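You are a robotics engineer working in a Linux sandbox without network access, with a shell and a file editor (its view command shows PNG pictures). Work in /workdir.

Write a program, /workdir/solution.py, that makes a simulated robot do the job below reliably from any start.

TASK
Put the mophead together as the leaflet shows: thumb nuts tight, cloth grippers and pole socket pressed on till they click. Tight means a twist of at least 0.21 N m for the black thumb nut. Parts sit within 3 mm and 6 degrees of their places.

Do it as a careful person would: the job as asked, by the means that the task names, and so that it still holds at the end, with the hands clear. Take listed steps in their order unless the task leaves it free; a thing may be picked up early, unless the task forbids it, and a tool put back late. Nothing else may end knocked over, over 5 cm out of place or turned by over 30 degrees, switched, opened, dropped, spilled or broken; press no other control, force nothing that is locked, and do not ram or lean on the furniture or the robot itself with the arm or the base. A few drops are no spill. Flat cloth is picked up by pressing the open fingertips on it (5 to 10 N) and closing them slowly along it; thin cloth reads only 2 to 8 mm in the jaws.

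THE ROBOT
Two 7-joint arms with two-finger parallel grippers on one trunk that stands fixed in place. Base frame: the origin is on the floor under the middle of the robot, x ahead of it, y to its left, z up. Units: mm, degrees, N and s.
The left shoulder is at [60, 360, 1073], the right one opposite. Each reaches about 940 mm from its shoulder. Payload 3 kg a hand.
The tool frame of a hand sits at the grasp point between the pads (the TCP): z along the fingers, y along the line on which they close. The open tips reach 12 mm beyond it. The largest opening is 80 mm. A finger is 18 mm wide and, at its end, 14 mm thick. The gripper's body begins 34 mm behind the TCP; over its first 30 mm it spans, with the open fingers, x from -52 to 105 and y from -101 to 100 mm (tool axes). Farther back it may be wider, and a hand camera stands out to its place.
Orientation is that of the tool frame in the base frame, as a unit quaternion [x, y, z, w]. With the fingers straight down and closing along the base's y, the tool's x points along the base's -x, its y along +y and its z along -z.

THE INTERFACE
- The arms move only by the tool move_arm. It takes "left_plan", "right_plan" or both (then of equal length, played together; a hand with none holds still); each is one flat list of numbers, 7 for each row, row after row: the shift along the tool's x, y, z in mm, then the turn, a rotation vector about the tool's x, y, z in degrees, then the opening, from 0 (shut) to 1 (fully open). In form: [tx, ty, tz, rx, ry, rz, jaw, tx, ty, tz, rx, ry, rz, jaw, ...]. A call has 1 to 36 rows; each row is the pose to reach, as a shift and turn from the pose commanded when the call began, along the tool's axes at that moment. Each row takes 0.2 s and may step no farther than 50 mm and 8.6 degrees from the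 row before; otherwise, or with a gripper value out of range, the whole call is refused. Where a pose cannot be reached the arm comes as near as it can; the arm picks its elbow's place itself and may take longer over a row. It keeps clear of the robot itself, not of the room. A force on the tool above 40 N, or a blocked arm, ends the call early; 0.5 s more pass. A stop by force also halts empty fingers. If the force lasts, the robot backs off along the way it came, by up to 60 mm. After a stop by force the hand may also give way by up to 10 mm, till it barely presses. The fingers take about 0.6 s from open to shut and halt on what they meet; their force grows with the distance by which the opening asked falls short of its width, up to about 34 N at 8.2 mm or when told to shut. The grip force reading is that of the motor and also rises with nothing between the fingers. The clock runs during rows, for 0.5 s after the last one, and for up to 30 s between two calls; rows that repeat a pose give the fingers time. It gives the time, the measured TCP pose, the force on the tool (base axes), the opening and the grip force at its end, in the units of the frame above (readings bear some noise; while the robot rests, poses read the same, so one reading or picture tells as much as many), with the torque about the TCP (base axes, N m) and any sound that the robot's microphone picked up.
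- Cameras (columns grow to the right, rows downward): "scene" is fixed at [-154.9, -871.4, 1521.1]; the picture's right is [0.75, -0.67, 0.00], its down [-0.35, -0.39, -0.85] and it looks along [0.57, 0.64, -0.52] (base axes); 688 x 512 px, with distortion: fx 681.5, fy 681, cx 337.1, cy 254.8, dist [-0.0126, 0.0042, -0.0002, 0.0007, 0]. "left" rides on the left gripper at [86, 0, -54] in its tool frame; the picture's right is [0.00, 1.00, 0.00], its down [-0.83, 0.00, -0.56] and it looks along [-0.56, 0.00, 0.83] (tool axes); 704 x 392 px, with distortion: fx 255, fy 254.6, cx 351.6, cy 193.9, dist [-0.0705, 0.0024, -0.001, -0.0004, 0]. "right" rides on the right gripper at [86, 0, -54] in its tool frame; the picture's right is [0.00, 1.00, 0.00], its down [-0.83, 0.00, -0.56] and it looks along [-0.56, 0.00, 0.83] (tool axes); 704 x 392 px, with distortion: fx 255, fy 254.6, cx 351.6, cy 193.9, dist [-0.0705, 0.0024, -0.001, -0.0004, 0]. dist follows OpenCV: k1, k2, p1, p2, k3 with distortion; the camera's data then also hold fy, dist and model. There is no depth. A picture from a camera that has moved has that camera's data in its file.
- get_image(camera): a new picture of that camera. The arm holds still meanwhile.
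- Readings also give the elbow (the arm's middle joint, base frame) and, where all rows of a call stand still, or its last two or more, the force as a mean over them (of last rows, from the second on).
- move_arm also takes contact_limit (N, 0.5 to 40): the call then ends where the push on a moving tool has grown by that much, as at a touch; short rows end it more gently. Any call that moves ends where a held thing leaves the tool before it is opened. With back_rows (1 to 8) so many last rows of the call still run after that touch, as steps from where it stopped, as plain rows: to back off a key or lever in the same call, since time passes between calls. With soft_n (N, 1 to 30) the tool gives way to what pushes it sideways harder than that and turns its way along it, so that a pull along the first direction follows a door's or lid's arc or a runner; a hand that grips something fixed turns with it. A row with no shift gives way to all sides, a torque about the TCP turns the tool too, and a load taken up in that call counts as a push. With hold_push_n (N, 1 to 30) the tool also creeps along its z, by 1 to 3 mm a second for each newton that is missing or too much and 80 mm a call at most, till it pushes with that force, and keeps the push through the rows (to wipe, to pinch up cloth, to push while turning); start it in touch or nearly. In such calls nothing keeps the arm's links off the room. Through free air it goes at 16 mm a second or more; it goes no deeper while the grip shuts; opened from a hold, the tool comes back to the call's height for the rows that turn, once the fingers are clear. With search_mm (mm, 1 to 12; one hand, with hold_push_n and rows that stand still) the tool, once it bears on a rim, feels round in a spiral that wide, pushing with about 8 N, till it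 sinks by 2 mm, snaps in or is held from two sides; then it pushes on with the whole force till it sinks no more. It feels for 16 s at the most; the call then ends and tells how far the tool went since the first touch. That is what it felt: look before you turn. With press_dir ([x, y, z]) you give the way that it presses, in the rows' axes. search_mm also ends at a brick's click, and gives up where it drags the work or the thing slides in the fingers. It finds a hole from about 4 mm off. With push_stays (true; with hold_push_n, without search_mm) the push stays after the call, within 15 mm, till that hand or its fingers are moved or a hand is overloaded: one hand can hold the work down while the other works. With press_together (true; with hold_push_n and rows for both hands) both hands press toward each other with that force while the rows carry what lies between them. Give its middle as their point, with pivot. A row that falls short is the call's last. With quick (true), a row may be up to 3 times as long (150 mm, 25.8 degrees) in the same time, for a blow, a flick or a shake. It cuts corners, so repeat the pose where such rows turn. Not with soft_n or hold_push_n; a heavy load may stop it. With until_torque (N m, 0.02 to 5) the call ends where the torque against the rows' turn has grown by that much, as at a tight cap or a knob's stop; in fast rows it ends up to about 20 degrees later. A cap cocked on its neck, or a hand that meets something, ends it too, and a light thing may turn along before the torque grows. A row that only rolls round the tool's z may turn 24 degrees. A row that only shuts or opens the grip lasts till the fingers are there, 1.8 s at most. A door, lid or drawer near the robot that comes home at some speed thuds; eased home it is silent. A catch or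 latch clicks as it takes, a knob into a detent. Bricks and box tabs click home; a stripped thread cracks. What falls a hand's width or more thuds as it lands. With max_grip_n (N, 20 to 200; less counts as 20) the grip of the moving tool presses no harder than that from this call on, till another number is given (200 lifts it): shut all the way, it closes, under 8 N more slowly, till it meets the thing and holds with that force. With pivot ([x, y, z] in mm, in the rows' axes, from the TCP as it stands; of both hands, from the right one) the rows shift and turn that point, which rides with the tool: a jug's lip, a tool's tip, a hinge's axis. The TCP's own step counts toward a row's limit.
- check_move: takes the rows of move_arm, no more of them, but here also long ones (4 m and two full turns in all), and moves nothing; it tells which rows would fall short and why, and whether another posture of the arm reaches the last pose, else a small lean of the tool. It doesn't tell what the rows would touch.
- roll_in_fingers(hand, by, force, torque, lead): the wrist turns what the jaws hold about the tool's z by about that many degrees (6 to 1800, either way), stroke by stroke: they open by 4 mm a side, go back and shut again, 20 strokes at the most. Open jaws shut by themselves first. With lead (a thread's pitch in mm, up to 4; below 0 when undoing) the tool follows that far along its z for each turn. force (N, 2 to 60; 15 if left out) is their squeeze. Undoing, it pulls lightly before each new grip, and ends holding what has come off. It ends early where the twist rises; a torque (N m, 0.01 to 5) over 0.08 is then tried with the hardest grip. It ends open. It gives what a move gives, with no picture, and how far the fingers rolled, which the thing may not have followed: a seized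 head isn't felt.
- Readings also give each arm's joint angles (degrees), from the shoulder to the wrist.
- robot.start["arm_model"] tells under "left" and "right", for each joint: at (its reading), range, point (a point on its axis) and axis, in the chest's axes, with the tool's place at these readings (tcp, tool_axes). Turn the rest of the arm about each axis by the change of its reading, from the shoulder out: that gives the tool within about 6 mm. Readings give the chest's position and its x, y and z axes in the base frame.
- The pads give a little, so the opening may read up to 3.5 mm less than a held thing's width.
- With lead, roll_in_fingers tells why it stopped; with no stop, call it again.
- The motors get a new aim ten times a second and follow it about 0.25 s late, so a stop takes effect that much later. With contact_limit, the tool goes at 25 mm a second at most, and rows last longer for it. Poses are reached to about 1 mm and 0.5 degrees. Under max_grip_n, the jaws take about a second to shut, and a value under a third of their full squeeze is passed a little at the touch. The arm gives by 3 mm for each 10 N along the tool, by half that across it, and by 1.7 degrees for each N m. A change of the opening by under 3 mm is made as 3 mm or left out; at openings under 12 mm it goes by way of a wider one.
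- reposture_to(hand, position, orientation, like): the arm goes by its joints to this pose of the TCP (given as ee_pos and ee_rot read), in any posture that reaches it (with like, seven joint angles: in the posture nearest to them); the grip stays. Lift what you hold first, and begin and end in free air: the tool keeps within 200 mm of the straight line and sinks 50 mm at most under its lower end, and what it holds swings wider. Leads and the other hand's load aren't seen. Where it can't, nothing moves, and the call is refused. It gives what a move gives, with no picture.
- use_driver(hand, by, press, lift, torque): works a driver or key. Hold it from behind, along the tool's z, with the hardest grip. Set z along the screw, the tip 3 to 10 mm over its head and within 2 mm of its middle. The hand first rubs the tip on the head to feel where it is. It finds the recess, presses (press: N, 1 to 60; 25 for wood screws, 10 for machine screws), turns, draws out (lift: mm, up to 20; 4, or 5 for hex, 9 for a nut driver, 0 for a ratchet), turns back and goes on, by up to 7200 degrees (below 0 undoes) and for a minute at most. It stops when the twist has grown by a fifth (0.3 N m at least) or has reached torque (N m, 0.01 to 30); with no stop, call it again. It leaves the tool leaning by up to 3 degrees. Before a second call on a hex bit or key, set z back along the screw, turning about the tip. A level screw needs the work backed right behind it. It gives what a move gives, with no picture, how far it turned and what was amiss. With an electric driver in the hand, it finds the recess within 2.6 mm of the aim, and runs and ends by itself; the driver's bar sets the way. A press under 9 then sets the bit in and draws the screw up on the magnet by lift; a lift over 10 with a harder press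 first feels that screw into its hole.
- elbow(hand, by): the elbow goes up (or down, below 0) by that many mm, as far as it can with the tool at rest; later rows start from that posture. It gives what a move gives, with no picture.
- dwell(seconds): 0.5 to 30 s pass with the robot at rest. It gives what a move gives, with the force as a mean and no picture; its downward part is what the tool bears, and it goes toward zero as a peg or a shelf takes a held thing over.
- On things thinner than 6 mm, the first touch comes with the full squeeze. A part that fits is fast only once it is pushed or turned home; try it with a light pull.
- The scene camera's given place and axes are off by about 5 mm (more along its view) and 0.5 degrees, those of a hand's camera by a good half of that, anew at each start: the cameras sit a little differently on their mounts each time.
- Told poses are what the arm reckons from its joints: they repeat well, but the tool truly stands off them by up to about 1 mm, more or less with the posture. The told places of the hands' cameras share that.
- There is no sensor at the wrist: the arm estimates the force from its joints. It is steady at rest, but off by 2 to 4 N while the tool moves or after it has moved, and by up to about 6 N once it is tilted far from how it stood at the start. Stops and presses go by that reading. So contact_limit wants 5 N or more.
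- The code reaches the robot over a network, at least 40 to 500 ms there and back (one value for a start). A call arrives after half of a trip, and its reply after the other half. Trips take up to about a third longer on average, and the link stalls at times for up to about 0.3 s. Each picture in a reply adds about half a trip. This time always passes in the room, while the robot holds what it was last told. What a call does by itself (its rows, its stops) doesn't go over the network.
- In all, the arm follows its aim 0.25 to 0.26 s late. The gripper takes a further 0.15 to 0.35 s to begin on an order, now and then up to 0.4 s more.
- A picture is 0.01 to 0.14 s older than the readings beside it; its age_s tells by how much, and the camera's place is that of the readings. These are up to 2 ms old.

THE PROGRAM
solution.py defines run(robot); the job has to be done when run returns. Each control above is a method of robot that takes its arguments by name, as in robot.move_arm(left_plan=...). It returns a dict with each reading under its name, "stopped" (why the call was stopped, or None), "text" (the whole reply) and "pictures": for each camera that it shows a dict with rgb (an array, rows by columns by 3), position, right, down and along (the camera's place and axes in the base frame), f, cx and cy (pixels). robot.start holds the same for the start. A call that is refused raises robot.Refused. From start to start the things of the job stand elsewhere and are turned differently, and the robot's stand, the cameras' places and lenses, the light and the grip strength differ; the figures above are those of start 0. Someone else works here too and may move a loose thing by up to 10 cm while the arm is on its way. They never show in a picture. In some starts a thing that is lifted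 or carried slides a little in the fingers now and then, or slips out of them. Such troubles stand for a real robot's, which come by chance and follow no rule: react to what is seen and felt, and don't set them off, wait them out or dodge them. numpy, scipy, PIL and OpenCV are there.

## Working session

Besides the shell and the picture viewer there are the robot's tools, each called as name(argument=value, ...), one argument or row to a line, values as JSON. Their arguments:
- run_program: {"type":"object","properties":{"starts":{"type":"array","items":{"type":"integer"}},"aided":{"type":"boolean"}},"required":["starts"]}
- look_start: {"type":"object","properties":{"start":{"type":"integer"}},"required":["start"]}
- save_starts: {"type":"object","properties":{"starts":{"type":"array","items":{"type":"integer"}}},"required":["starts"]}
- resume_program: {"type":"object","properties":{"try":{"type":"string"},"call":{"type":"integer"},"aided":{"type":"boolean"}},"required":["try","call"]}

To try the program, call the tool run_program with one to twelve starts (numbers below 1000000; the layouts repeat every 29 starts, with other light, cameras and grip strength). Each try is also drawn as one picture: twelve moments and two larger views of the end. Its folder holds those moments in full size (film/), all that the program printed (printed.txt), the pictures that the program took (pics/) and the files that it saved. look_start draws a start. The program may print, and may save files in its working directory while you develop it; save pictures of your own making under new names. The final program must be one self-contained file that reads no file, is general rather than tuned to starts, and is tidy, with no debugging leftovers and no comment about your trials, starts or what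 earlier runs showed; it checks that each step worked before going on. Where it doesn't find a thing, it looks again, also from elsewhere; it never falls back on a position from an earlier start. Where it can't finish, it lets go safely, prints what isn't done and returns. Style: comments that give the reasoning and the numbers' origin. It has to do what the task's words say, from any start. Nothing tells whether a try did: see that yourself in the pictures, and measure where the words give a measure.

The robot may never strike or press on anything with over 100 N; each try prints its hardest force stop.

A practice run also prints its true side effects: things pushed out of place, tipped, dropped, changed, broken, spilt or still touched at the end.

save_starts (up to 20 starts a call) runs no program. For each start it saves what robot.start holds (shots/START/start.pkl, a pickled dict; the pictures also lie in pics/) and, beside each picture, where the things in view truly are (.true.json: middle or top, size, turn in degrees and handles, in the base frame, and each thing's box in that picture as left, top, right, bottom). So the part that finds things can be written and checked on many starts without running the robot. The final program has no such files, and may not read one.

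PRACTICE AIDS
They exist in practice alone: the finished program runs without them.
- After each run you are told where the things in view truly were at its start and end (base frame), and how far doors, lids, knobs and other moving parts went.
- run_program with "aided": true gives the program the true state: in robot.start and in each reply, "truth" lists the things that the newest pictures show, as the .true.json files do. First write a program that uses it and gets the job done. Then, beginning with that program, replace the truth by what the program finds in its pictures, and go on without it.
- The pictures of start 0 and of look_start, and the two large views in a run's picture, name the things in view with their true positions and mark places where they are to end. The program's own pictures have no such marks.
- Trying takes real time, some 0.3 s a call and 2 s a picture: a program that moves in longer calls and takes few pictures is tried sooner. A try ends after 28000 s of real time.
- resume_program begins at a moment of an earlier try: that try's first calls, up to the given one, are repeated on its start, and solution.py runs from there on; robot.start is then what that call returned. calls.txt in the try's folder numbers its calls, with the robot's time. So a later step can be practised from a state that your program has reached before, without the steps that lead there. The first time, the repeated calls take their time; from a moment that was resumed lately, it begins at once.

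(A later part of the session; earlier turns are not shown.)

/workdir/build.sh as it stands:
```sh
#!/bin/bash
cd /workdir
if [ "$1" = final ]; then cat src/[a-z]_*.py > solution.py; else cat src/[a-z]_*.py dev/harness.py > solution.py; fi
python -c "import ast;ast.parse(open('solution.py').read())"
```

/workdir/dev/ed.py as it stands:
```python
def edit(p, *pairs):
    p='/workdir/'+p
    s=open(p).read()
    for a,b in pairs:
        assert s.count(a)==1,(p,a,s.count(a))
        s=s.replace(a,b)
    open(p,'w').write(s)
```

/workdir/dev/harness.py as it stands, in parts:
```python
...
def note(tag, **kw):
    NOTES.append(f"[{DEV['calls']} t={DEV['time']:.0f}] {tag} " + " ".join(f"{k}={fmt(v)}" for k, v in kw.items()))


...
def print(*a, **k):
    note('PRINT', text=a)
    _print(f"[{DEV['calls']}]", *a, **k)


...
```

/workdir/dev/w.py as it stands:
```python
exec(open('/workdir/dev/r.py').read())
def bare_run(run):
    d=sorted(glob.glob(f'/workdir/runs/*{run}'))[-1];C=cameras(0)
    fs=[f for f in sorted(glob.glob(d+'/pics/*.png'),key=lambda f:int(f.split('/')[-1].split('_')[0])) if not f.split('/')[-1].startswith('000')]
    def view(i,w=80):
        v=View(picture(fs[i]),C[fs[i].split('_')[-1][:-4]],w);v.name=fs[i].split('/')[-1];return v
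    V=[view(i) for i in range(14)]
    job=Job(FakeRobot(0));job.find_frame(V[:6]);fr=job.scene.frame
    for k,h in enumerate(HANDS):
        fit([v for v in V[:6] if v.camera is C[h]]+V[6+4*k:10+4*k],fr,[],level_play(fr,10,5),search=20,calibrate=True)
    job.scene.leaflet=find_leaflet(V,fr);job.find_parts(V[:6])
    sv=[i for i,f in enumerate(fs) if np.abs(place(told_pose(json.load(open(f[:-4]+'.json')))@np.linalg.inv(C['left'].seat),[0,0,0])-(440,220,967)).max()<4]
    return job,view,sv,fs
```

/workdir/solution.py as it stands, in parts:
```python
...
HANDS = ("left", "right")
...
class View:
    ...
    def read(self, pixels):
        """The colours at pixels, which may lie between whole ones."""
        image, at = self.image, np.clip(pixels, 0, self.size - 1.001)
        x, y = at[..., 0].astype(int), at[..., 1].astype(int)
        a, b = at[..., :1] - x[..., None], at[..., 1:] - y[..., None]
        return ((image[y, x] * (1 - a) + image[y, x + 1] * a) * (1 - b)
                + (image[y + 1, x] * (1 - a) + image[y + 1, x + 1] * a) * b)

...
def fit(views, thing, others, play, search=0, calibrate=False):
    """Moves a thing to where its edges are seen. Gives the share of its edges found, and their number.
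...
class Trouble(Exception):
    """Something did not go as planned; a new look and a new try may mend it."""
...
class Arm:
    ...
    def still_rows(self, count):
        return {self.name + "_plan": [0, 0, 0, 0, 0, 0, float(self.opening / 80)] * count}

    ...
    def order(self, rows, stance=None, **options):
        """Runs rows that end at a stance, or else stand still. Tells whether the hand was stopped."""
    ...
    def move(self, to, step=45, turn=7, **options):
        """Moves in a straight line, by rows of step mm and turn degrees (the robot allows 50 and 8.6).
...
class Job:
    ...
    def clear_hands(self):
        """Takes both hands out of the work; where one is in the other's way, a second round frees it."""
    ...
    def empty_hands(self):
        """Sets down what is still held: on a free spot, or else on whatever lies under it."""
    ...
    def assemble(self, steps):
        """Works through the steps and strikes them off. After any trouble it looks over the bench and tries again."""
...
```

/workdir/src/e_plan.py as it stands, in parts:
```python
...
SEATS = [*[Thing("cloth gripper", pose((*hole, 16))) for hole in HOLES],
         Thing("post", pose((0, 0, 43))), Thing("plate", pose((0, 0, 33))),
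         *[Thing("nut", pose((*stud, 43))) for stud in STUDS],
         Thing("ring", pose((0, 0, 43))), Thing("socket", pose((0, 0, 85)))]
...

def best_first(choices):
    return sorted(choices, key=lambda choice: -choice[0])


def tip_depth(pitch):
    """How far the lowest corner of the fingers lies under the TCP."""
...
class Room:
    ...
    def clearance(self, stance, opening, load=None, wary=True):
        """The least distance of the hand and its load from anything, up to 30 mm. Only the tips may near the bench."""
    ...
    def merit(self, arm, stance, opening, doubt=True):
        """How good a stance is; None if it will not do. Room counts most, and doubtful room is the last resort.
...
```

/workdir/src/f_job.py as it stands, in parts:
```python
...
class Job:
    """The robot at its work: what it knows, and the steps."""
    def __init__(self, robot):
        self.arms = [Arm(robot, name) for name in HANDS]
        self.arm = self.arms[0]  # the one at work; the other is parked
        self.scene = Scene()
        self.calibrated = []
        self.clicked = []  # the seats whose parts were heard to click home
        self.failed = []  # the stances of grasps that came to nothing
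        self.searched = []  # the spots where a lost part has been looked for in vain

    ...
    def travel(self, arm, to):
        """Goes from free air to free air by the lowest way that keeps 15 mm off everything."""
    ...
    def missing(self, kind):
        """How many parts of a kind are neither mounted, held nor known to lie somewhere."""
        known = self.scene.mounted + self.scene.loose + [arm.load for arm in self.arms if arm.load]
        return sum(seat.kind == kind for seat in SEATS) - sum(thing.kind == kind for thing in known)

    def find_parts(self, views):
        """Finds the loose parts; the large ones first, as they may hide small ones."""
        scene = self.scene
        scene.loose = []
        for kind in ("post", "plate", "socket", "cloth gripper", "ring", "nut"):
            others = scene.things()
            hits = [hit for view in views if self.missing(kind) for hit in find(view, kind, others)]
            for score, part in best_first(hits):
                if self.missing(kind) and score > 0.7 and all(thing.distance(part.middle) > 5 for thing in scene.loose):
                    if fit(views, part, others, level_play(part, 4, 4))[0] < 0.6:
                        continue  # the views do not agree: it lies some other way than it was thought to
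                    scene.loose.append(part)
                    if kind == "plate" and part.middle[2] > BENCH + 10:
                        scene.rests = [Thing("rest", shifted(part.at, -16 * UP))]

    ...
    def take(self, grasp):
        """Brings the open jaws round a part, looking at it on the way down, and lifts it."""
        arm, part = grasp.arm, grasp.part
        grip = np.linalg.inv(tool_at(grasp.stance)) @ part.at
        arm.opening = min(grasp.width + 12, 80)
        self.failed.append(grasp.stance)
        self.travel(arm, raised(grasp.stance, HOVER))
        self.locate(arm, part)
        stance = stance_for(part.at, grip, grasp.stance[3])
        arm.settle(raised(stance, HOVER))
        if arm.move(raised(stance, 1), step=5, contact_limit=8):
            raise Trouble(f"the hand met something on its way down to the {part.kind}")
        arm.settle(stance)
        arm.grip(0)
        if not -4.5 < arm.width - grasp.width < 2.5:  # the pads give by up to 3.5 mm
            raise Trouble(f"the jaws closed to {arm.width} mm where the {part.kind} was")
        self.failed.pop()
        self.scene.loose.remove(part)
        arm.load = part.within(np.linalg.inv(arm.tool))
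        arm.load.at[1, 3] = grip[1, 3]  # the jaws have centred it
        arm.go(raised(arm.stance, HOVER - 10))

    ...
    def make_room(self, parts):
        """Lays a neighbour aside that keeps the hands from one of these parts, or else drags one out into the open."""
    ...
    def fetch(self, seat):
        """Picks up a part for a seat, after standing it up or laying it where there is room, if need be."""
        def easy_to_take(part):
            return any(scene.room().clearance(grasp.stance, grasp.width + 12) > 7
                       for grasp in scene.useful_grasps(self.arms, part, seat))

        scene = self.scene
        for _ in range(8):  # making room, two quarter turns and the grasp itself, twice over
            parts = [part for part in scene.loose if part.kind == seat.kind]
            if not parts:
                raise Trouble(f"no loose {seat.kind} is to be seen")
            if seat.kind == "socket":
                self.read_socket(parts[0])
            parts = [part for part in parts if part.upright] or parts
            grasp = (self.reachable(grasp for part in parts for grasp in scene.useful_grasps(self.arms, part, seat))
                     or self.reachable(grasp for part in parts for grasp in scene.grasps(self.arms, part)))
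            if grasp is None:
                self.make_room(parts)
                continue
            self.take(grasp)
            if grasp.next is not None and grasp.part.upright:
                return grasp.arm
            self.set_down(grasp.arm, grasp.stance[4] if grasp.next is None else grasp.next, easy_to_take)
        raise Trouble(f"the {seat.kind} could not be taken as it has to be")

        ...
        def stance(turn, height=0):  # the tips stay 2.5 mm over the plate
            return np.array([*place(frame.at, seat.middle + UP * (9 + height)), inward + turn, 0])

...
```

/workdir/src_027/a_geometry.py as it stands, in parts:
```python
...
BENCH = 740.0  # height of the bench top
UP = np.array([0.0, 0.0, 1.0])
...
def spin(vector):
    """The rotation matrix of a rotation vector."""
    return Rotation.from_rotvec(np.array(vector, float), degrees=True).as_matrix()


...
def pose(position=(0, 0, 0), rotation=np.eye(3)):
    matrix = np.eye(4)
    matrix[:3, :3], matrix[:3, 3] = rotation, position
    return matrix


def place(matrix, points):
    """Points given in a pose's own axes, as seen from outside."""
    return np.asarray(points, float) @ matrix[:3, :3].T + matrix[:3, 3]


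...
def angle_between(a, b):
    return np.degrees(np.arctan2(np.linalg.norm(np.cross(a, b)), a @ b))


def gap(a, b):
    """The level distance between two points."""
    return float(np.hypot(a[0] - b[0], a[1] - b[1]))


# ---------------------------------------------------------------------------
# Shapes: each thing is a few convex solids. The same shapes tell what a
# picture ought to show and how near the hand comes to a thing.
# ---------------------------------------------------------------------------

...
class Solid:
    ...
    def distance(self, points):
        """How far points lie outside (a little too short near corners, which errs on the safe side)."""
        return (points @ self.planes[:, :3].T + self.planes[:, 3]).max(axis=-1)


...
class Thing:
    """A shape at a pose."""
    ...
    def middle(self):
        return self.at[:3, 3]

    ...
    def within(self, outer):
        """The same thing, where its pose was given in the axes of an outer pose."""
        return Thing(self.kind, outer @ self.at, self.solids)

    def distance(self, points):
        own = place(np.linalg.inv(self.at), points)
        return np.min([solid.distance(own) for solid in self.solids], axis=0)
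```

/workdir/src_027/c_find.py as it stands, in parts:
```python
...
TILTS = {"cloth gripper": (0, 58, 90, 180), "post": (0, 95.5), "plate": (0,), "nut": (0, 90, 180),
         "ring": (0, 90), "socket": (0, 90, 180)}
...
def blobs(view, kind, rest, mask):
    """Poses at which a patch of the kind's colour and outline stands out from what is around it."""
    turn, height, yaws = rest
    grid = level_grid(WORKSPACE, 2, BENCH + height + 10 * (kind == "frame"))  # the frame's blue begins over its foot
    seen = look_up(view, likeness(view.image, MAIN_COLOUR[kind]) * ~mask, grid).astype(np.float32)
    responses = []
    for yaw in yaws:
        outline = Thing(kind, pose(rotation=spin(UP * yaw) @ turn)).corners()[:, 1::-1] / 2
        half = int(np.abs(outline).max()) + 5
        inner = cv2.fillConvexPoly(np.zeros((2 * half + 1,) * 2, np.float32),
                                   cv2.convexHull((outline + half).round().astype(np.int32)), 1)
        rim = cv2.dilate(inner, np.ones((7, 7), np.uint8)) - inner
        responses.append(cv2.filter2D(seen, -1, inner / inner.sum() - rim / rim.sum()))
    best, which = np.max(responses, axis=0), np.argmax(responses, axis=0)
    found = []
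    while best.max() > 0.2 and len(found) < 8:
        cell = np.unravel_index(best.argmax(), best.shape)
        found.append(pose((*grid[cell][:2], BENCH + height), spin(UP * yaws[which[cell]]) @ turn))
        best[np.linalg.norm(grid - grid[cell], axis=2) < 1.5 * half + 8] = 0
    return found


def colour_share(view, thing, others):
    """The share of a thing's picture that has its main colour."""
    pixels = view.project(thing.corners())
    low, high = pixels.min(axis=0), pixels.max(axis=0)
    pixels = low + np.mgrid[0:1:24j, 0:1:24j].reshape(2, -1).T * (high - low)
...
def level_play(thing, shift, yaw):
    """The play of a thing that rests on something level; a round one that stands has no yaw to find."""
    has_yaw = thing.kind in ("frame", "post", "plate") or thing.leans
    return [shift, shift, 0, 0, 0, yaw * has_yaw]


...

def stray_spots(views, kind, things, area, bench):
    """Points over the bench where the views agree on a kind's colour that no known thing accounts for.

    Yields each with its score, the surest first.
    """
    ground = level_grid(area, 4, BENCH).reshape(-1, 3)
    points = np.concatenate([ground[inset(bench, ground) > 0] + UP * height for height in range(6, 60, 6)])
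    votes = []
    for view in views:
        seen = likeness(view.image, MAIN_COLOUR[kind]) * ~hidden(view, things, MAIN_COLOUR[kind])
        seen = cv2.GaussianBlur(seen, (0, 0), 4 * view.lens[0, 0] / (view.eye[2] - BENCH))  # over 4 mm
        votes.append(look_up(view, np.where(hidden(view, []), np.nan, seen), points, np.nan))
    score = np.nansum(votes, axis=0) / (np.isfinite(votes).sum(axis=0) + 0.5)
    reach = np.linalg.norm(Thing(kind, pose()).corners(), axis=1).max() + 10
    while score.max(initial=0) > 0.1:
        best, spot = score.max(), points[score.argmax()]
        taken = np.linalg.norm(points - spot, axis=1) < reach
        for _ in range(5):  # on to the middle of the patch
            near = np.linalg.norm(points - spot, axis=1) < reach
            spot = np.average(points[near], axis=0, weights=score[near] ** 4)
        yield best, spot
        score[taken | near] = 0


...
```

```bash
cd /workdir && cat > /tmp/e2.py <<'E'
exec(open('/workdir/dev/ed.py').read())
edit('src/c_find.py',
('''def stray_spots(views''','''def rests_so(views, part, others):
    """Fits a part to all views, and tells whether they agree that it rests as it was thought to."""
    share, _ = fit(views, part, others, level_play(part, 4, 4))
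    free = Thing(part.kind, part.at)
    fit(views, free, others, [4, 4, 4, 10, 10, 10])  # from far off, this is good to 5 degrees and 2 mm
    return share > 0.6 and angle_between(free.axis, part.axis) < 8 and abs(free.middle[2] - part.middle[2]) < 4


def stray_spots(views'''),
('''    found = []
    for tilt in TILTS[kind]:
        for yaw in range(0, 360, 30) if tilt % 180 else range(0, 180, 20) if kind in ("post", "plate") else [0]:
            part = Thing(kind, pose(spot, spin(UP * yaw) @ spin((tilt, 0, 0))))
            fit(views, part, others, [8, 8, 8, 15, 15, 15], search=20)
            share, count = fit(views, part, others, [3, 3, 3, 10, 10, 10])
            colour = np.mean([colour_share(view, part, others) for view in views])
            if part.bottom > BENCH - 4:
                score = share * min(colour / 0.6, 1) * min(count / 100, 1)
                found.append(((score - 0.5) * count, score, part))  # each edge counts for or against the pose
    _, score, part = max(found, key=lambda item: item[0], default=(0, 0, None))
''','''    def tried(tilts):
        for tilt in tilts:
            yaws = range(0, 360 if tilt % 180 else 180, 20 if kind in ("post", "plate") else 30)
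            for yaw in yaws if tilt % 180 or kind in ("post", "plate") else [0]:
                part = Thing(kind, pose(spot, spin(UP * yaw) @ spin((tilt, 0, 0))))
                fit(views, part, others, [8, 8, 8, 15, 15, 15], search=20)
                share, count = fit(views, part, others, [3, 3, 3, 10, 10, 10])
                colour = np.mean([colour_share(view, part, others) for view in views])
                if part.bottom > BENCH - 4:
                    score = share * min(colour / 0.6, 1) * min(count / 100, 1)
                    yield (score - 0.5) * count, score, part  # each edge counts for or against the pose

    found = best_first([*tried(TILTS[kind]), (-np.inf, 0, None)])
    if found[0][1] < 0.8:  # it may lean on something; plate and ring are alike from both sides
        found = best_first([*found, *tried(range(25, 90 if kind in ("plate", "ring") else 180, 25))])
    _, score, part = found[0]
'''))
edit('src/e_plan.py',('''def best_first(choices):
    return sorted(choices, key=lambda choice: -choice[0])


''',''))
edit('src/a_geometry.py',('''    return float(np.hypot(a[0] - b[0], a[1] - b[1]))
''','''    return float(np.hypot(a[0] - b[0], a[1] - b[1]))


def best_first(choices):
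    """Sorts tuples that begin with their merit."""
    return sorted(choices, key=lambda choice: -choice[0])
'''))
edit('src/f_job.py',
('''                if self.missing(kind) and score > 0.7 and all(thing.distance(part.middle) > 5 for thing in scene.loose):
                    if fit(views, part, others, level_play(part, 4, 4))[0] < 0.6:
                        continue  # the views do not agree: it lies some other way than it was thought to
                    scene.loose.append(part)
                    if kind == "plate" and part.middle[2] > BENCH + 10:
''','''                new = self.missing(kind) and all(thing.distance(part.middle) > 5 for thing in scene.loose)
                if new and score > 0.7 and rests_so(views, part, others):
                    scene.loose.append(part)
                    if kind == "plate" and not scene.rests:
'''),
('''        self.failed.pop()
''','''        self.failed.clear()
'''),
('''            if grasp is None:
                self.make_room(parts)
''','''            if grasp is None or sum(gap(stance, grasp.part.middle) < 60 for stance in self.failed) > 2:
                self.failed.clear()
                self.make_room(parts)
'''),
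('''  # the stances of grasps that came to nothing''','''  # the stances of grasps that came to nothing since the last good one'''))
E
python /tmp/e2.py
cat > dev/rim.py <<'E'

# ===== development: drop parts again and again near the frame's rim =====
DROP = dict(count=collections.Counter(), rng=None)
_put = Job.put
def put(self, arm, seat):
    if DROP['rng'] is None: DROP['rng'] = np.random.default_rng(int(self.scene.frame.middle[0] * 10) + SEED)
    rng, k = DROP['rng'], SEATS.index(seat)
    if DROP['count'][k] >= DROP_AT.get(k, 0): return _put(self, arm, seat)
    DROP['count'][k] += 1
    frame = self.scene.frame
    goal = place(frame.at, seat.middle)
    load = arm.load.within(arm.tool).middle
    want = rng.uniform(*RIM)
    line = np.linspace(load, goal, 60) * (1, 1, 0) + UP * 750
    d = frame.solids[1].distance(place(np.linalg.inv(frame.at), line))
    own = np.abs(place(np.linalg.inv(frame.at), line))
    d = np.maximum(own[:, 0] - 135, own[:, 1] - 50)
    at = line[np.argmin(np.abs(d - want))]
    to = arm.stance.copy(); to[:2] += (at - load)[:2]; to[2] += rng.uniform(5, 40)
    room = self.scene.room()
    while room.clearance(to, 70, arm.load) < 15: to[2] += 10
    self.travel(arm, to)
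    way = np.r_[(goal - load)[:2], 0, 0, 0]; way *= rng.uniform(0, 10) / np.linalg.norm(way)
    arm.opening = 70
    note('DROP', kind=seat.kind, at=to, rim=want)
    arm.move(to + 3 * way, step=np.linalg.norm(way) + .1)
    arm.opening = 0
    arm.order(arm.still_rows(6))
    raise Trouble('not dropped')
Job.put = put
_drag = Job.drag
def drag(self, arm, part, stance, shift):
    note('DRAG', kind=part.kind, at=part.middle, tilt=part.tilt, stance=stance, shift=shift)
    return _drag(self, arm, part, stance, shift)
Job.drag = drag
SEED = 0
RIM = (-20, 35)
DROP_AT = {2: 1, 3: 1, 4: 2, 5: 2, 6: 1, 7: 1, 8: 1, 9: 2}
TRIES = 7
E
./build.sh && cat dev/rim.py >> solution.py && python /tmp/w4.py
```

```text
start1039 0.68 [446.  98. 760.] 0.9451639560076833 [448.  89. 752.] 15.31766292828664 2.166998863220215
 grasps 0 [] 0 0.33705735206604004
 drags [('left', array([448.,  89., 770.,  -8.,   0.]), array([-23., 108.,   0.])), ('right', array([448.,  89., 770.,  -8.,   0.]), array([-23., 108.,   0.])), ('left', array([448.,  89., 770.,  -8.,   0.]), array([-25., 117.,   0.])), ('right', array([448.,  89., 770.,  -8.,   0.]), array([-25., 117.,   0.]))] 6.295437335968018
start1041 0.78 [408. 115. 759.] 0.9411776441628 [414. 116. 759.] 76.7582955353947 5.63161039352417
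 grasps 0 [] 0 0.6051154136657715
 drags [('left', array([414., 116., 783., -91.,   0.]), array([-60.,   1.,   0.])), ('right', array([414., 116., 783.,  89.,   0.]), array([-60.,   1.,   0.])), ('left', array([414., 116., 783., -91.,   0.]), array([-31., -25.,   0.])), ('right', array([414., 116., 783.,  89.,   0.]), array([-31., -25.,   0.]))] 5.352279901504517
start1043 0.71 [408. -49. 760.] 0.9354151852154403 [408. -39. 752.] 21.27776435121642 2.179112434387207
 grasps 0 [] 0 0.35385680198669434
 drags [('left', array([ 408.,  -39.,  771., -179.,    0.]), array([-28., 147.,   0.])), ('right', array([408., -39., 771.,   1.,   0.]), array([-28., 147.,   0.])), ('left', array([ 408.,  -39.,  771., -179.,    0.]), array([-26., 138.,   0.])), ('right', array([408., -39., 771.,   1.,   0.]), array([-26., 138.,   0.]))] 7.037045478820801
```

```bash
cd /workdir && cat > dev/resume.py <<'E'

# ===== development: go on from a state with some steps done =====
def _run(self):
    steps = list(SEATS[DONE:UPTO])
    self.scene.mounted = list(SEATS[:DONE])
    try:
        self.assemble(steps)
    finally:
        self.empty_hands(); self.clear_hands(); print('left', [s.kind for s in steps])
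Job.run = _run
_drag = Job.drag
def drag(self, arm, part, stance, shift):
    note('DRAG', kind=part.kind, at=part.middle, tilt=part.tilt, stance=stance, shift=shift)
    return _drag(self, arm, part, stance, shift)
Job.drag = drag
TRIES = 4
E
cat > /tmp/w6.py <<'E'
exec(open('/workdir/dev/w.py').read())
for run in ('start1039','start1041','start1043'):
    job,view,sv,fs=bare_run(run)
    calls=[l.split() for l in open(f'/workdir/runs/027_{run}/calls.txt')]
    g=[c for c in calls if c[-1]=='get_image']
    print(run,len(g),len(fs),[g[i][0] for i in sv[:4]])
E
python /tmp/w6.py; ./build.sh && cat dev/resume.py >> solution.py && echo "DONE, UPTO = 5, 6" >> solution.py
```

```text
start1039 156 156 ['2', '242', '278', '303']
start1041 124 124 ['2', '175', '224', '249']
start1043 236 236 ['2', '202', '269', '336']
```

resume_program(
  try="027_start1039",
  call=242,
  aided=true,
)

```text
start 1039: the program crashed; ended at 385 s after 0 calls; force stops 1, the hardest at 40 N; side effects: none; picture: runs/028_start1039/film.png
truly, at the start (base frame, mm): mop frame middle [532.0, 143.0, 764.0], turned -98.0 degrees; swivel post middle [419.0, 288.0, 768.0], turned 147.0 degrees; keeper plate middle [412.0, 53.0, 756.0], turned -79.0 degrees; yellow marker ring middle [361.0, 154.0, 746.0], turned -7.0 degrees; pole socket middle [544.0, -48.0, 754.0], turned 151.0 degrees; black thumb nut middle [510.0, 372.0, 746.0], turned 165.0 degrees; black thumb nut middle [630.0, 72.0, 746.0], turned -178.0 degrees; cloth gripper middle [632.0, 195.0, 748.0], turned -79.0 degrees; cloth gripper middle [401.0, -72.0, 748.0], turned -169.0 degrees; cloth gripper middle [352.0, 392.0, 748.0], turned -16.0 degrees; cloth gripper middle [333.0, 225.0, 748.0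], turned 47.0 degrees; new filter middle [600.0, 440.0, 770.0], turned -90.0 degrees; scrap tray middle [710.0, 405.0, 755.0], turned -90.0 degrees; vacuum motor unit middle [680.0, 550.0, 808.0], turned -90.0 degrees; crevice nozzle middle [830.0, 370.0, 762.0], turned -90.0 degrees; foam sleeve middle [830.0, 440.0, 762.0], turned -90.0 degrees
truly, at the end (base frame, mm): mop frame middle [532.0, 143.0, 764.0], turned -98.0 degrees; swivel post middle [532.0, 142.0, 783.0], turned 82.0 degrees; keeper plate middle [448.0, 88.0, 752.0], turned -90.0 degrees; yellow marker ring middle [361.0, 154.0, 746.0], turned -7.0 degrees; pole socket middle [544.0, -48.0, 754.0], turned 151.0 degrees; black thumb nut middle [510.0, 372.0, 746.0], turned 165.0 degrees; black thumb nut middle [630.0, 72.0, 746.0], turned -178.0 degrees; cloth gripper middle [544.0, 37.0, 756.0], turned -117.0 degrees; cloth gripper middle [492.0, 44.0, 756.0], turned -131.0 degrees; cloth gripper middle [520.0, 248.0, 756.0], turned 37.0 degrees; cloth gripper middle [572.0, 241.0, 756.0], turned -6.0 degrees; wooden rest middle [410.0, 53.0, 746.0], turned -81.0 degrees; new filter middle [600.0, 440.0, 770.0], turned -90.0 degrees; mophead leaflet middle [792.0, 95.0, 873.0], turned -94.0 degrees; scrap tray middle [710.0, 405.0, 755.0], turned -90.0 degrees; vacuum motor unit middle [680.0, 550.0, 808.0], turned -90.0 degrees
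Traceback (most recent call last):
  File "solution.py", line 1805, in run
    job = DEV['job'] = Job(Proxy(robot))
                       ~~~^^^^^^^^^^^^^^
  File "solution.py", line 1151, in __init__
    self.arms = [Arm(robot, name) for name in HANDS]
                 ~~~^^^^^^^^^^^^^
  File "solution.py", line 787, in __init__
    self.camera = Camera(robot.start["pictures"][name], self.tool)
                         ~~~~~~~~~~~~~~~~~~~~~~~^^^^^^
KeyError: 'right'
```

resume_program(
  try="027_start1043",
  call=202,
  aided=true,
)

```text
start 1043: the program crashed; ended at 287 s after 0 calls; force stops 0; side effects: none; picture: runs/029_start1043/film.png
truly, at the start (base frame, mm): mop frame middle [476.0, -37.0, 764.0], turned -90.0 degrees; swivel post middle [599.0, 135.0, 768.0], turned -99.0 degrees; keeper plate middle [356.0, -132.0, 756.0], turned -112.0 degrees; yellow marker ring middle [360.0, -32.0, 746.0], turned -180.0 degrees; pole socket middle [313.0, -254.0, 754.0], turned -42.0 degrees; black thumb nut middle [609.0, -54.0, 746.0], turned 36.0 degrees; black thumb nut middle [585.0, -220.0, 746.0], turned 3.0 degrees; cloth gripper middle [570.0, 44.0, 748.0], turned -56.0 degrees; cloth gripper middle [371.0, 105.0, 748.0], turned -86.0 degrees; cloth gripper middle [311.0, 120.0, 748.0], turned -21.0 degrees; cloth gripper middle [477.0, -220.0, 748.0], turned 67.0 degrees; new filter middle [550.0, 290.0, 770.0], turned -90.0 degrees; wooden rest middle [356.0, -132.0, 746.0], turned -112.0 degrees; mophead leaflet middle [763.0, -61.0, 873.0], turned -87.0 degrees; scrap tray middle [660.0, 255.0, 755.0], turned -90.0 degrees; crevice nozzle middle [780.0, 220.0, 762.0], turned -90.0 degrees
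truly, at the end (base frame, mm): mop frame middle [475.0, -38.0, 764.0], turned -90.0 degrees; swivel post middle [475.0, -38.0, 783.0], turned -90.0 degrees; keeper plate middle [407.0, -40.0, 752.0], turned -91.0 degrees; yellow marker ring middle [360.0, -32.0, 746.0], turned -180.0 degrees; pole socket middle [313.0, -254.0, 754.0], turned -42.0 degrees; black thumb nut middle [609.0, -54.0, 746.0], turned 36.0 degrees; black thumb nut middle [585.0, -220.0, 746.0], turned 3.0 degrees; cloth gripper middle [500.0, 65.0, 756.0], turned 20.0 degrees; cloth gripper middle [450.0, -141.0, 756.0], turned -160.0 degrees; cloth gripper middle [448.0, 65.0, 756.0], turned 10.0 degrees; cloth gripper middle [502.0, -141.0, 756.0], turned 82.0 degrees; new filter middle [550.0, 290.0, 770.0], turned -90.0 degrees; vacuum motor unit middle [630.0, 400.0, 808.0], turned -90.0 degrees; scrap tray middle [660.0, 255.0, 755.0], turned -90.0 degrees; foam sleeve middle [780.0, 290.0, 762.0], turned -90.0 degrees; mesh shroud middle [780.0, 365.0, 770.0], turned -90.0 degrees
Traceback (most recent call last):
  File "solution.py", line 1805, in run
    job = DEV['job'] = Job(Proxy(robot))
                       ~~~^^^^^^^^^^^^^^
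  File "solution.py", line 1151, in __init__
    self.arms = [Arm(robot, name) for name in HANDS]
                 ~~~^^^^^^^^^^^^^
  File "solution.py", line 787, in __init__
    self.camera = Camera(robot.start["pictures"][name], self.tool)
                         ~~~~~~~~~~~~~~~~~~~~~~~^^^^^^
KeyError: 'right'
```

```bash
cd /workdir && cat >> dev/resume.py <<'E'
_run0 = run
def run(robot):
    robot.start['pictures'] = {h: robot.get_image(camera=h)['pictures'][h] for h in HANDS}
    _run0(robot)
E
./build.sh && cat dev/resume.py >> solution.py && echo "DONE, UPTO = 5, 6" >> solution.py
```

```text
(no output)
```

resume_program(
  try="027_start1039",
  call=242,
  aided=true,
)

```text
start 1039: the program ran to its end; ended at 1592 s after 467 calls; force stops 0; side effects: none; picture: runs/030_start1039/film.png
truly, at the start (base frame, mm): mop frame middle [532.0, 143.0, 764.0], turned -98.0 degrees; swivel post middle [419.0, 288.0, 768.0], turned 147.0 degrees; keeper plate middle [412.0, 53.0, 756.0], turned -79.0 degrees; yellow marker ring middle [361.0, 154.0, 746.0], turned -7.0 degrees; pole socket middle [544.0, -48.0, 754.0], turned 151.0 degrees; black thumb nut middle [510.0, 372.0, 746.0], turned 165.0 degrees; black thumb nut middle [630.0, 72.0, 746.0], turned -178.0 degrees; cloth gripper middle [632.0, 195.0, 748.0], turned -79.0 degrees; cloth gripper middle [401.0, -72.0, 748.0], turned -169.0 degrees; cloth gripper middle [352.0, 392.0, 748.0], turned -16.0 degrees; cloth gripper middle [333.0, 225.0, 748.0], turned 47.0 degrees; new filter middle [600.0, 440.0, 770.0], turned -90.0 degrees; scrap tray middle [710.0, 405.0, 755.0], turned -90.0 degrees; vacuum motor unit middle [680.0, 550.0, 808.0], turned -90.0 degrees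; crevice nozzle middle [830.0, 370.0, 762.0], turned -90.0 degrees; foam sleeve middle [830.0, 440.0, 762.0], turned -90.0 degrees
truly, at the end (base frame, mm): mop frame middle [532.0, 143.0, 764.0], turned -98.0 degrees; swivel post middle [532.0, 142.0, 783.0], turned 82.0 degrees; keeper plate middle [418.0, 99.0, 744.0], turned -87.0 degrees; yellow marker ring middle [361.0, 154.0, 746.0], turned -7.0 degrees; pole socket middle [544.0, -48.0, 754.0], turned 151.0 degrees; black thumb nut middle [510.0, 372.0, 746.0], turned 165.0 degrees; black thumb nut middle [630.0, 72.0, 746.0], turned -178.0 degrees; cloth gripper middle [544.0, 37.0, 756.0], turned -117.0 degrees; cloth gripper middle [492.0, 44.0, 756.0], turned -131.0 degrees; cloth gripper middle [520.0, 248.0, 756.0], turned 37.0 degrees; cloth gripper middle [572.0, 241.0, 756.0], turned -6.0 degrees; new filter middle [600.0, 440.0, 770.0], turned -90.0 degrees; vacuum motor unit middle [680.0, 550.0, 808.0], turned -90.0 degrees; dosing cup middle [605.0, 745.0, 768.0], turned -90.0 degrees; scrap tray middle [710.0, 405.0, 755.0], turned -90.0 degrees
[196] Looking again: the hand met something on its way down to the plate.
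[282] Looking again: the hand met something on its way down to the plate.
[369] Looking again: the hand met something on its way down to the plate.
[459] Looking again: the left hand does not reach [440. 220. 967.].
[465] left ['plate']
END calls 465 time 1591.5 cpu 470 looks 123
```

resume_program(
  try="027_start1043",
  call=202,
  aided=true,
)

```text
start 1043: the program ran to its end; ended at 529 s after 106 calls; force stops 0; side effects: none; picture: runs/031_start1043/film.png
truly, at the start (base frame, mm): mop frame middle [476.0, -37.0, 764.0], turned -90.0 degrees; swivel post middle [599.0, 135.0, 768.0], turned -99.0 degrees; keeper plate middle [356.0, -132.0, 756.0], turned -112.0 degrees; yellow marker ring middle [360.0, -32.0, 746.0], turned -180.0 degrees; pole socket middle [313.0, -254.0, 754.0], turned -42.0 degrees; black thumb nut middle [609.0, -54.0, 746.0], turned 36.0 degrees; black thumb nut middle [585.0, -220.0, 746.0], turned 3.0 degrees; cloth gripper middle [570.0, 44.0, 748.0], turned -56.0 degrees; cloth gripper middle [371.0, 105.0, 748.0], turned -86.0 degrees; cloth gripper middle [311.0, 120.0, 748.0], turned -21.0 degrees; cloth gripper middle [477.0, -220.0, 748.0], turned 67.0 degrees; new filter middle [550.0, 290.0, 770.0], turned -90.0 degrees; wooden rest middle [356.0, -132.0, 746.0], turned -112.0 degrees; mophead leaflet middle [763.0, -61.0, 873.0], turned -87.0 degrees; scrap tray middle [660.0, 255.0, 755.0], turned -90.0 degrees; crevice nozzle middle [780.0, 220.0, 762.0], turned -90.0 degrees
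truly, at the end (base frame, mm): mop frame middle [475.0, -38.0, 764.0], turned -90.0 degrees; swivel post middle [475.0, -39.0, 783.0], turned -90.0 degrees; keeper plate middle [476.0, -39.0, 773.0], turned -89.0 degrees; yellow marker ring middle [354.0, -30.0, 746.0], turned -175.0 degrees; pole socket middle [313.0, -254.0, 754.0], turned -42.0 degrees; black thumb nut middle [609.0, -54.0, 746.0], turned 36.0 degrees; black thumb nut middle [585.0, -220.0, 746.0], turned 3.0 degrees; cloth gripper middle [500.0, 65.0, 756.0], turned 20.0 degrees; cloth gripper middle [450.0, -142.0, 756.0], turned -160.0 degrees; cloth gripper middle [448.0, 64.0, 756.0], turned 10.0 degrees; cloth gripper middle [502.0, -141.0, 756.0], turned 82.0 degrees; dosing cup middle [555.0, 595.0, 768.0], turned -90.0 degrees; vacuum motor unit middle [630.0, 400.0, 808.0], turned -90.0 degrees; new filter middle [550.0, 290.0, 770.0], turned -90.0 degrees; clogged filter middle [700.0, 490.0, 770.0], turned -90.0 degrees; peg board middle [710.0, 605.0, 765.0], turned -90.0 degrees
[104] left []
END calls 104 time 528.6 cpu 68 looks 31
```

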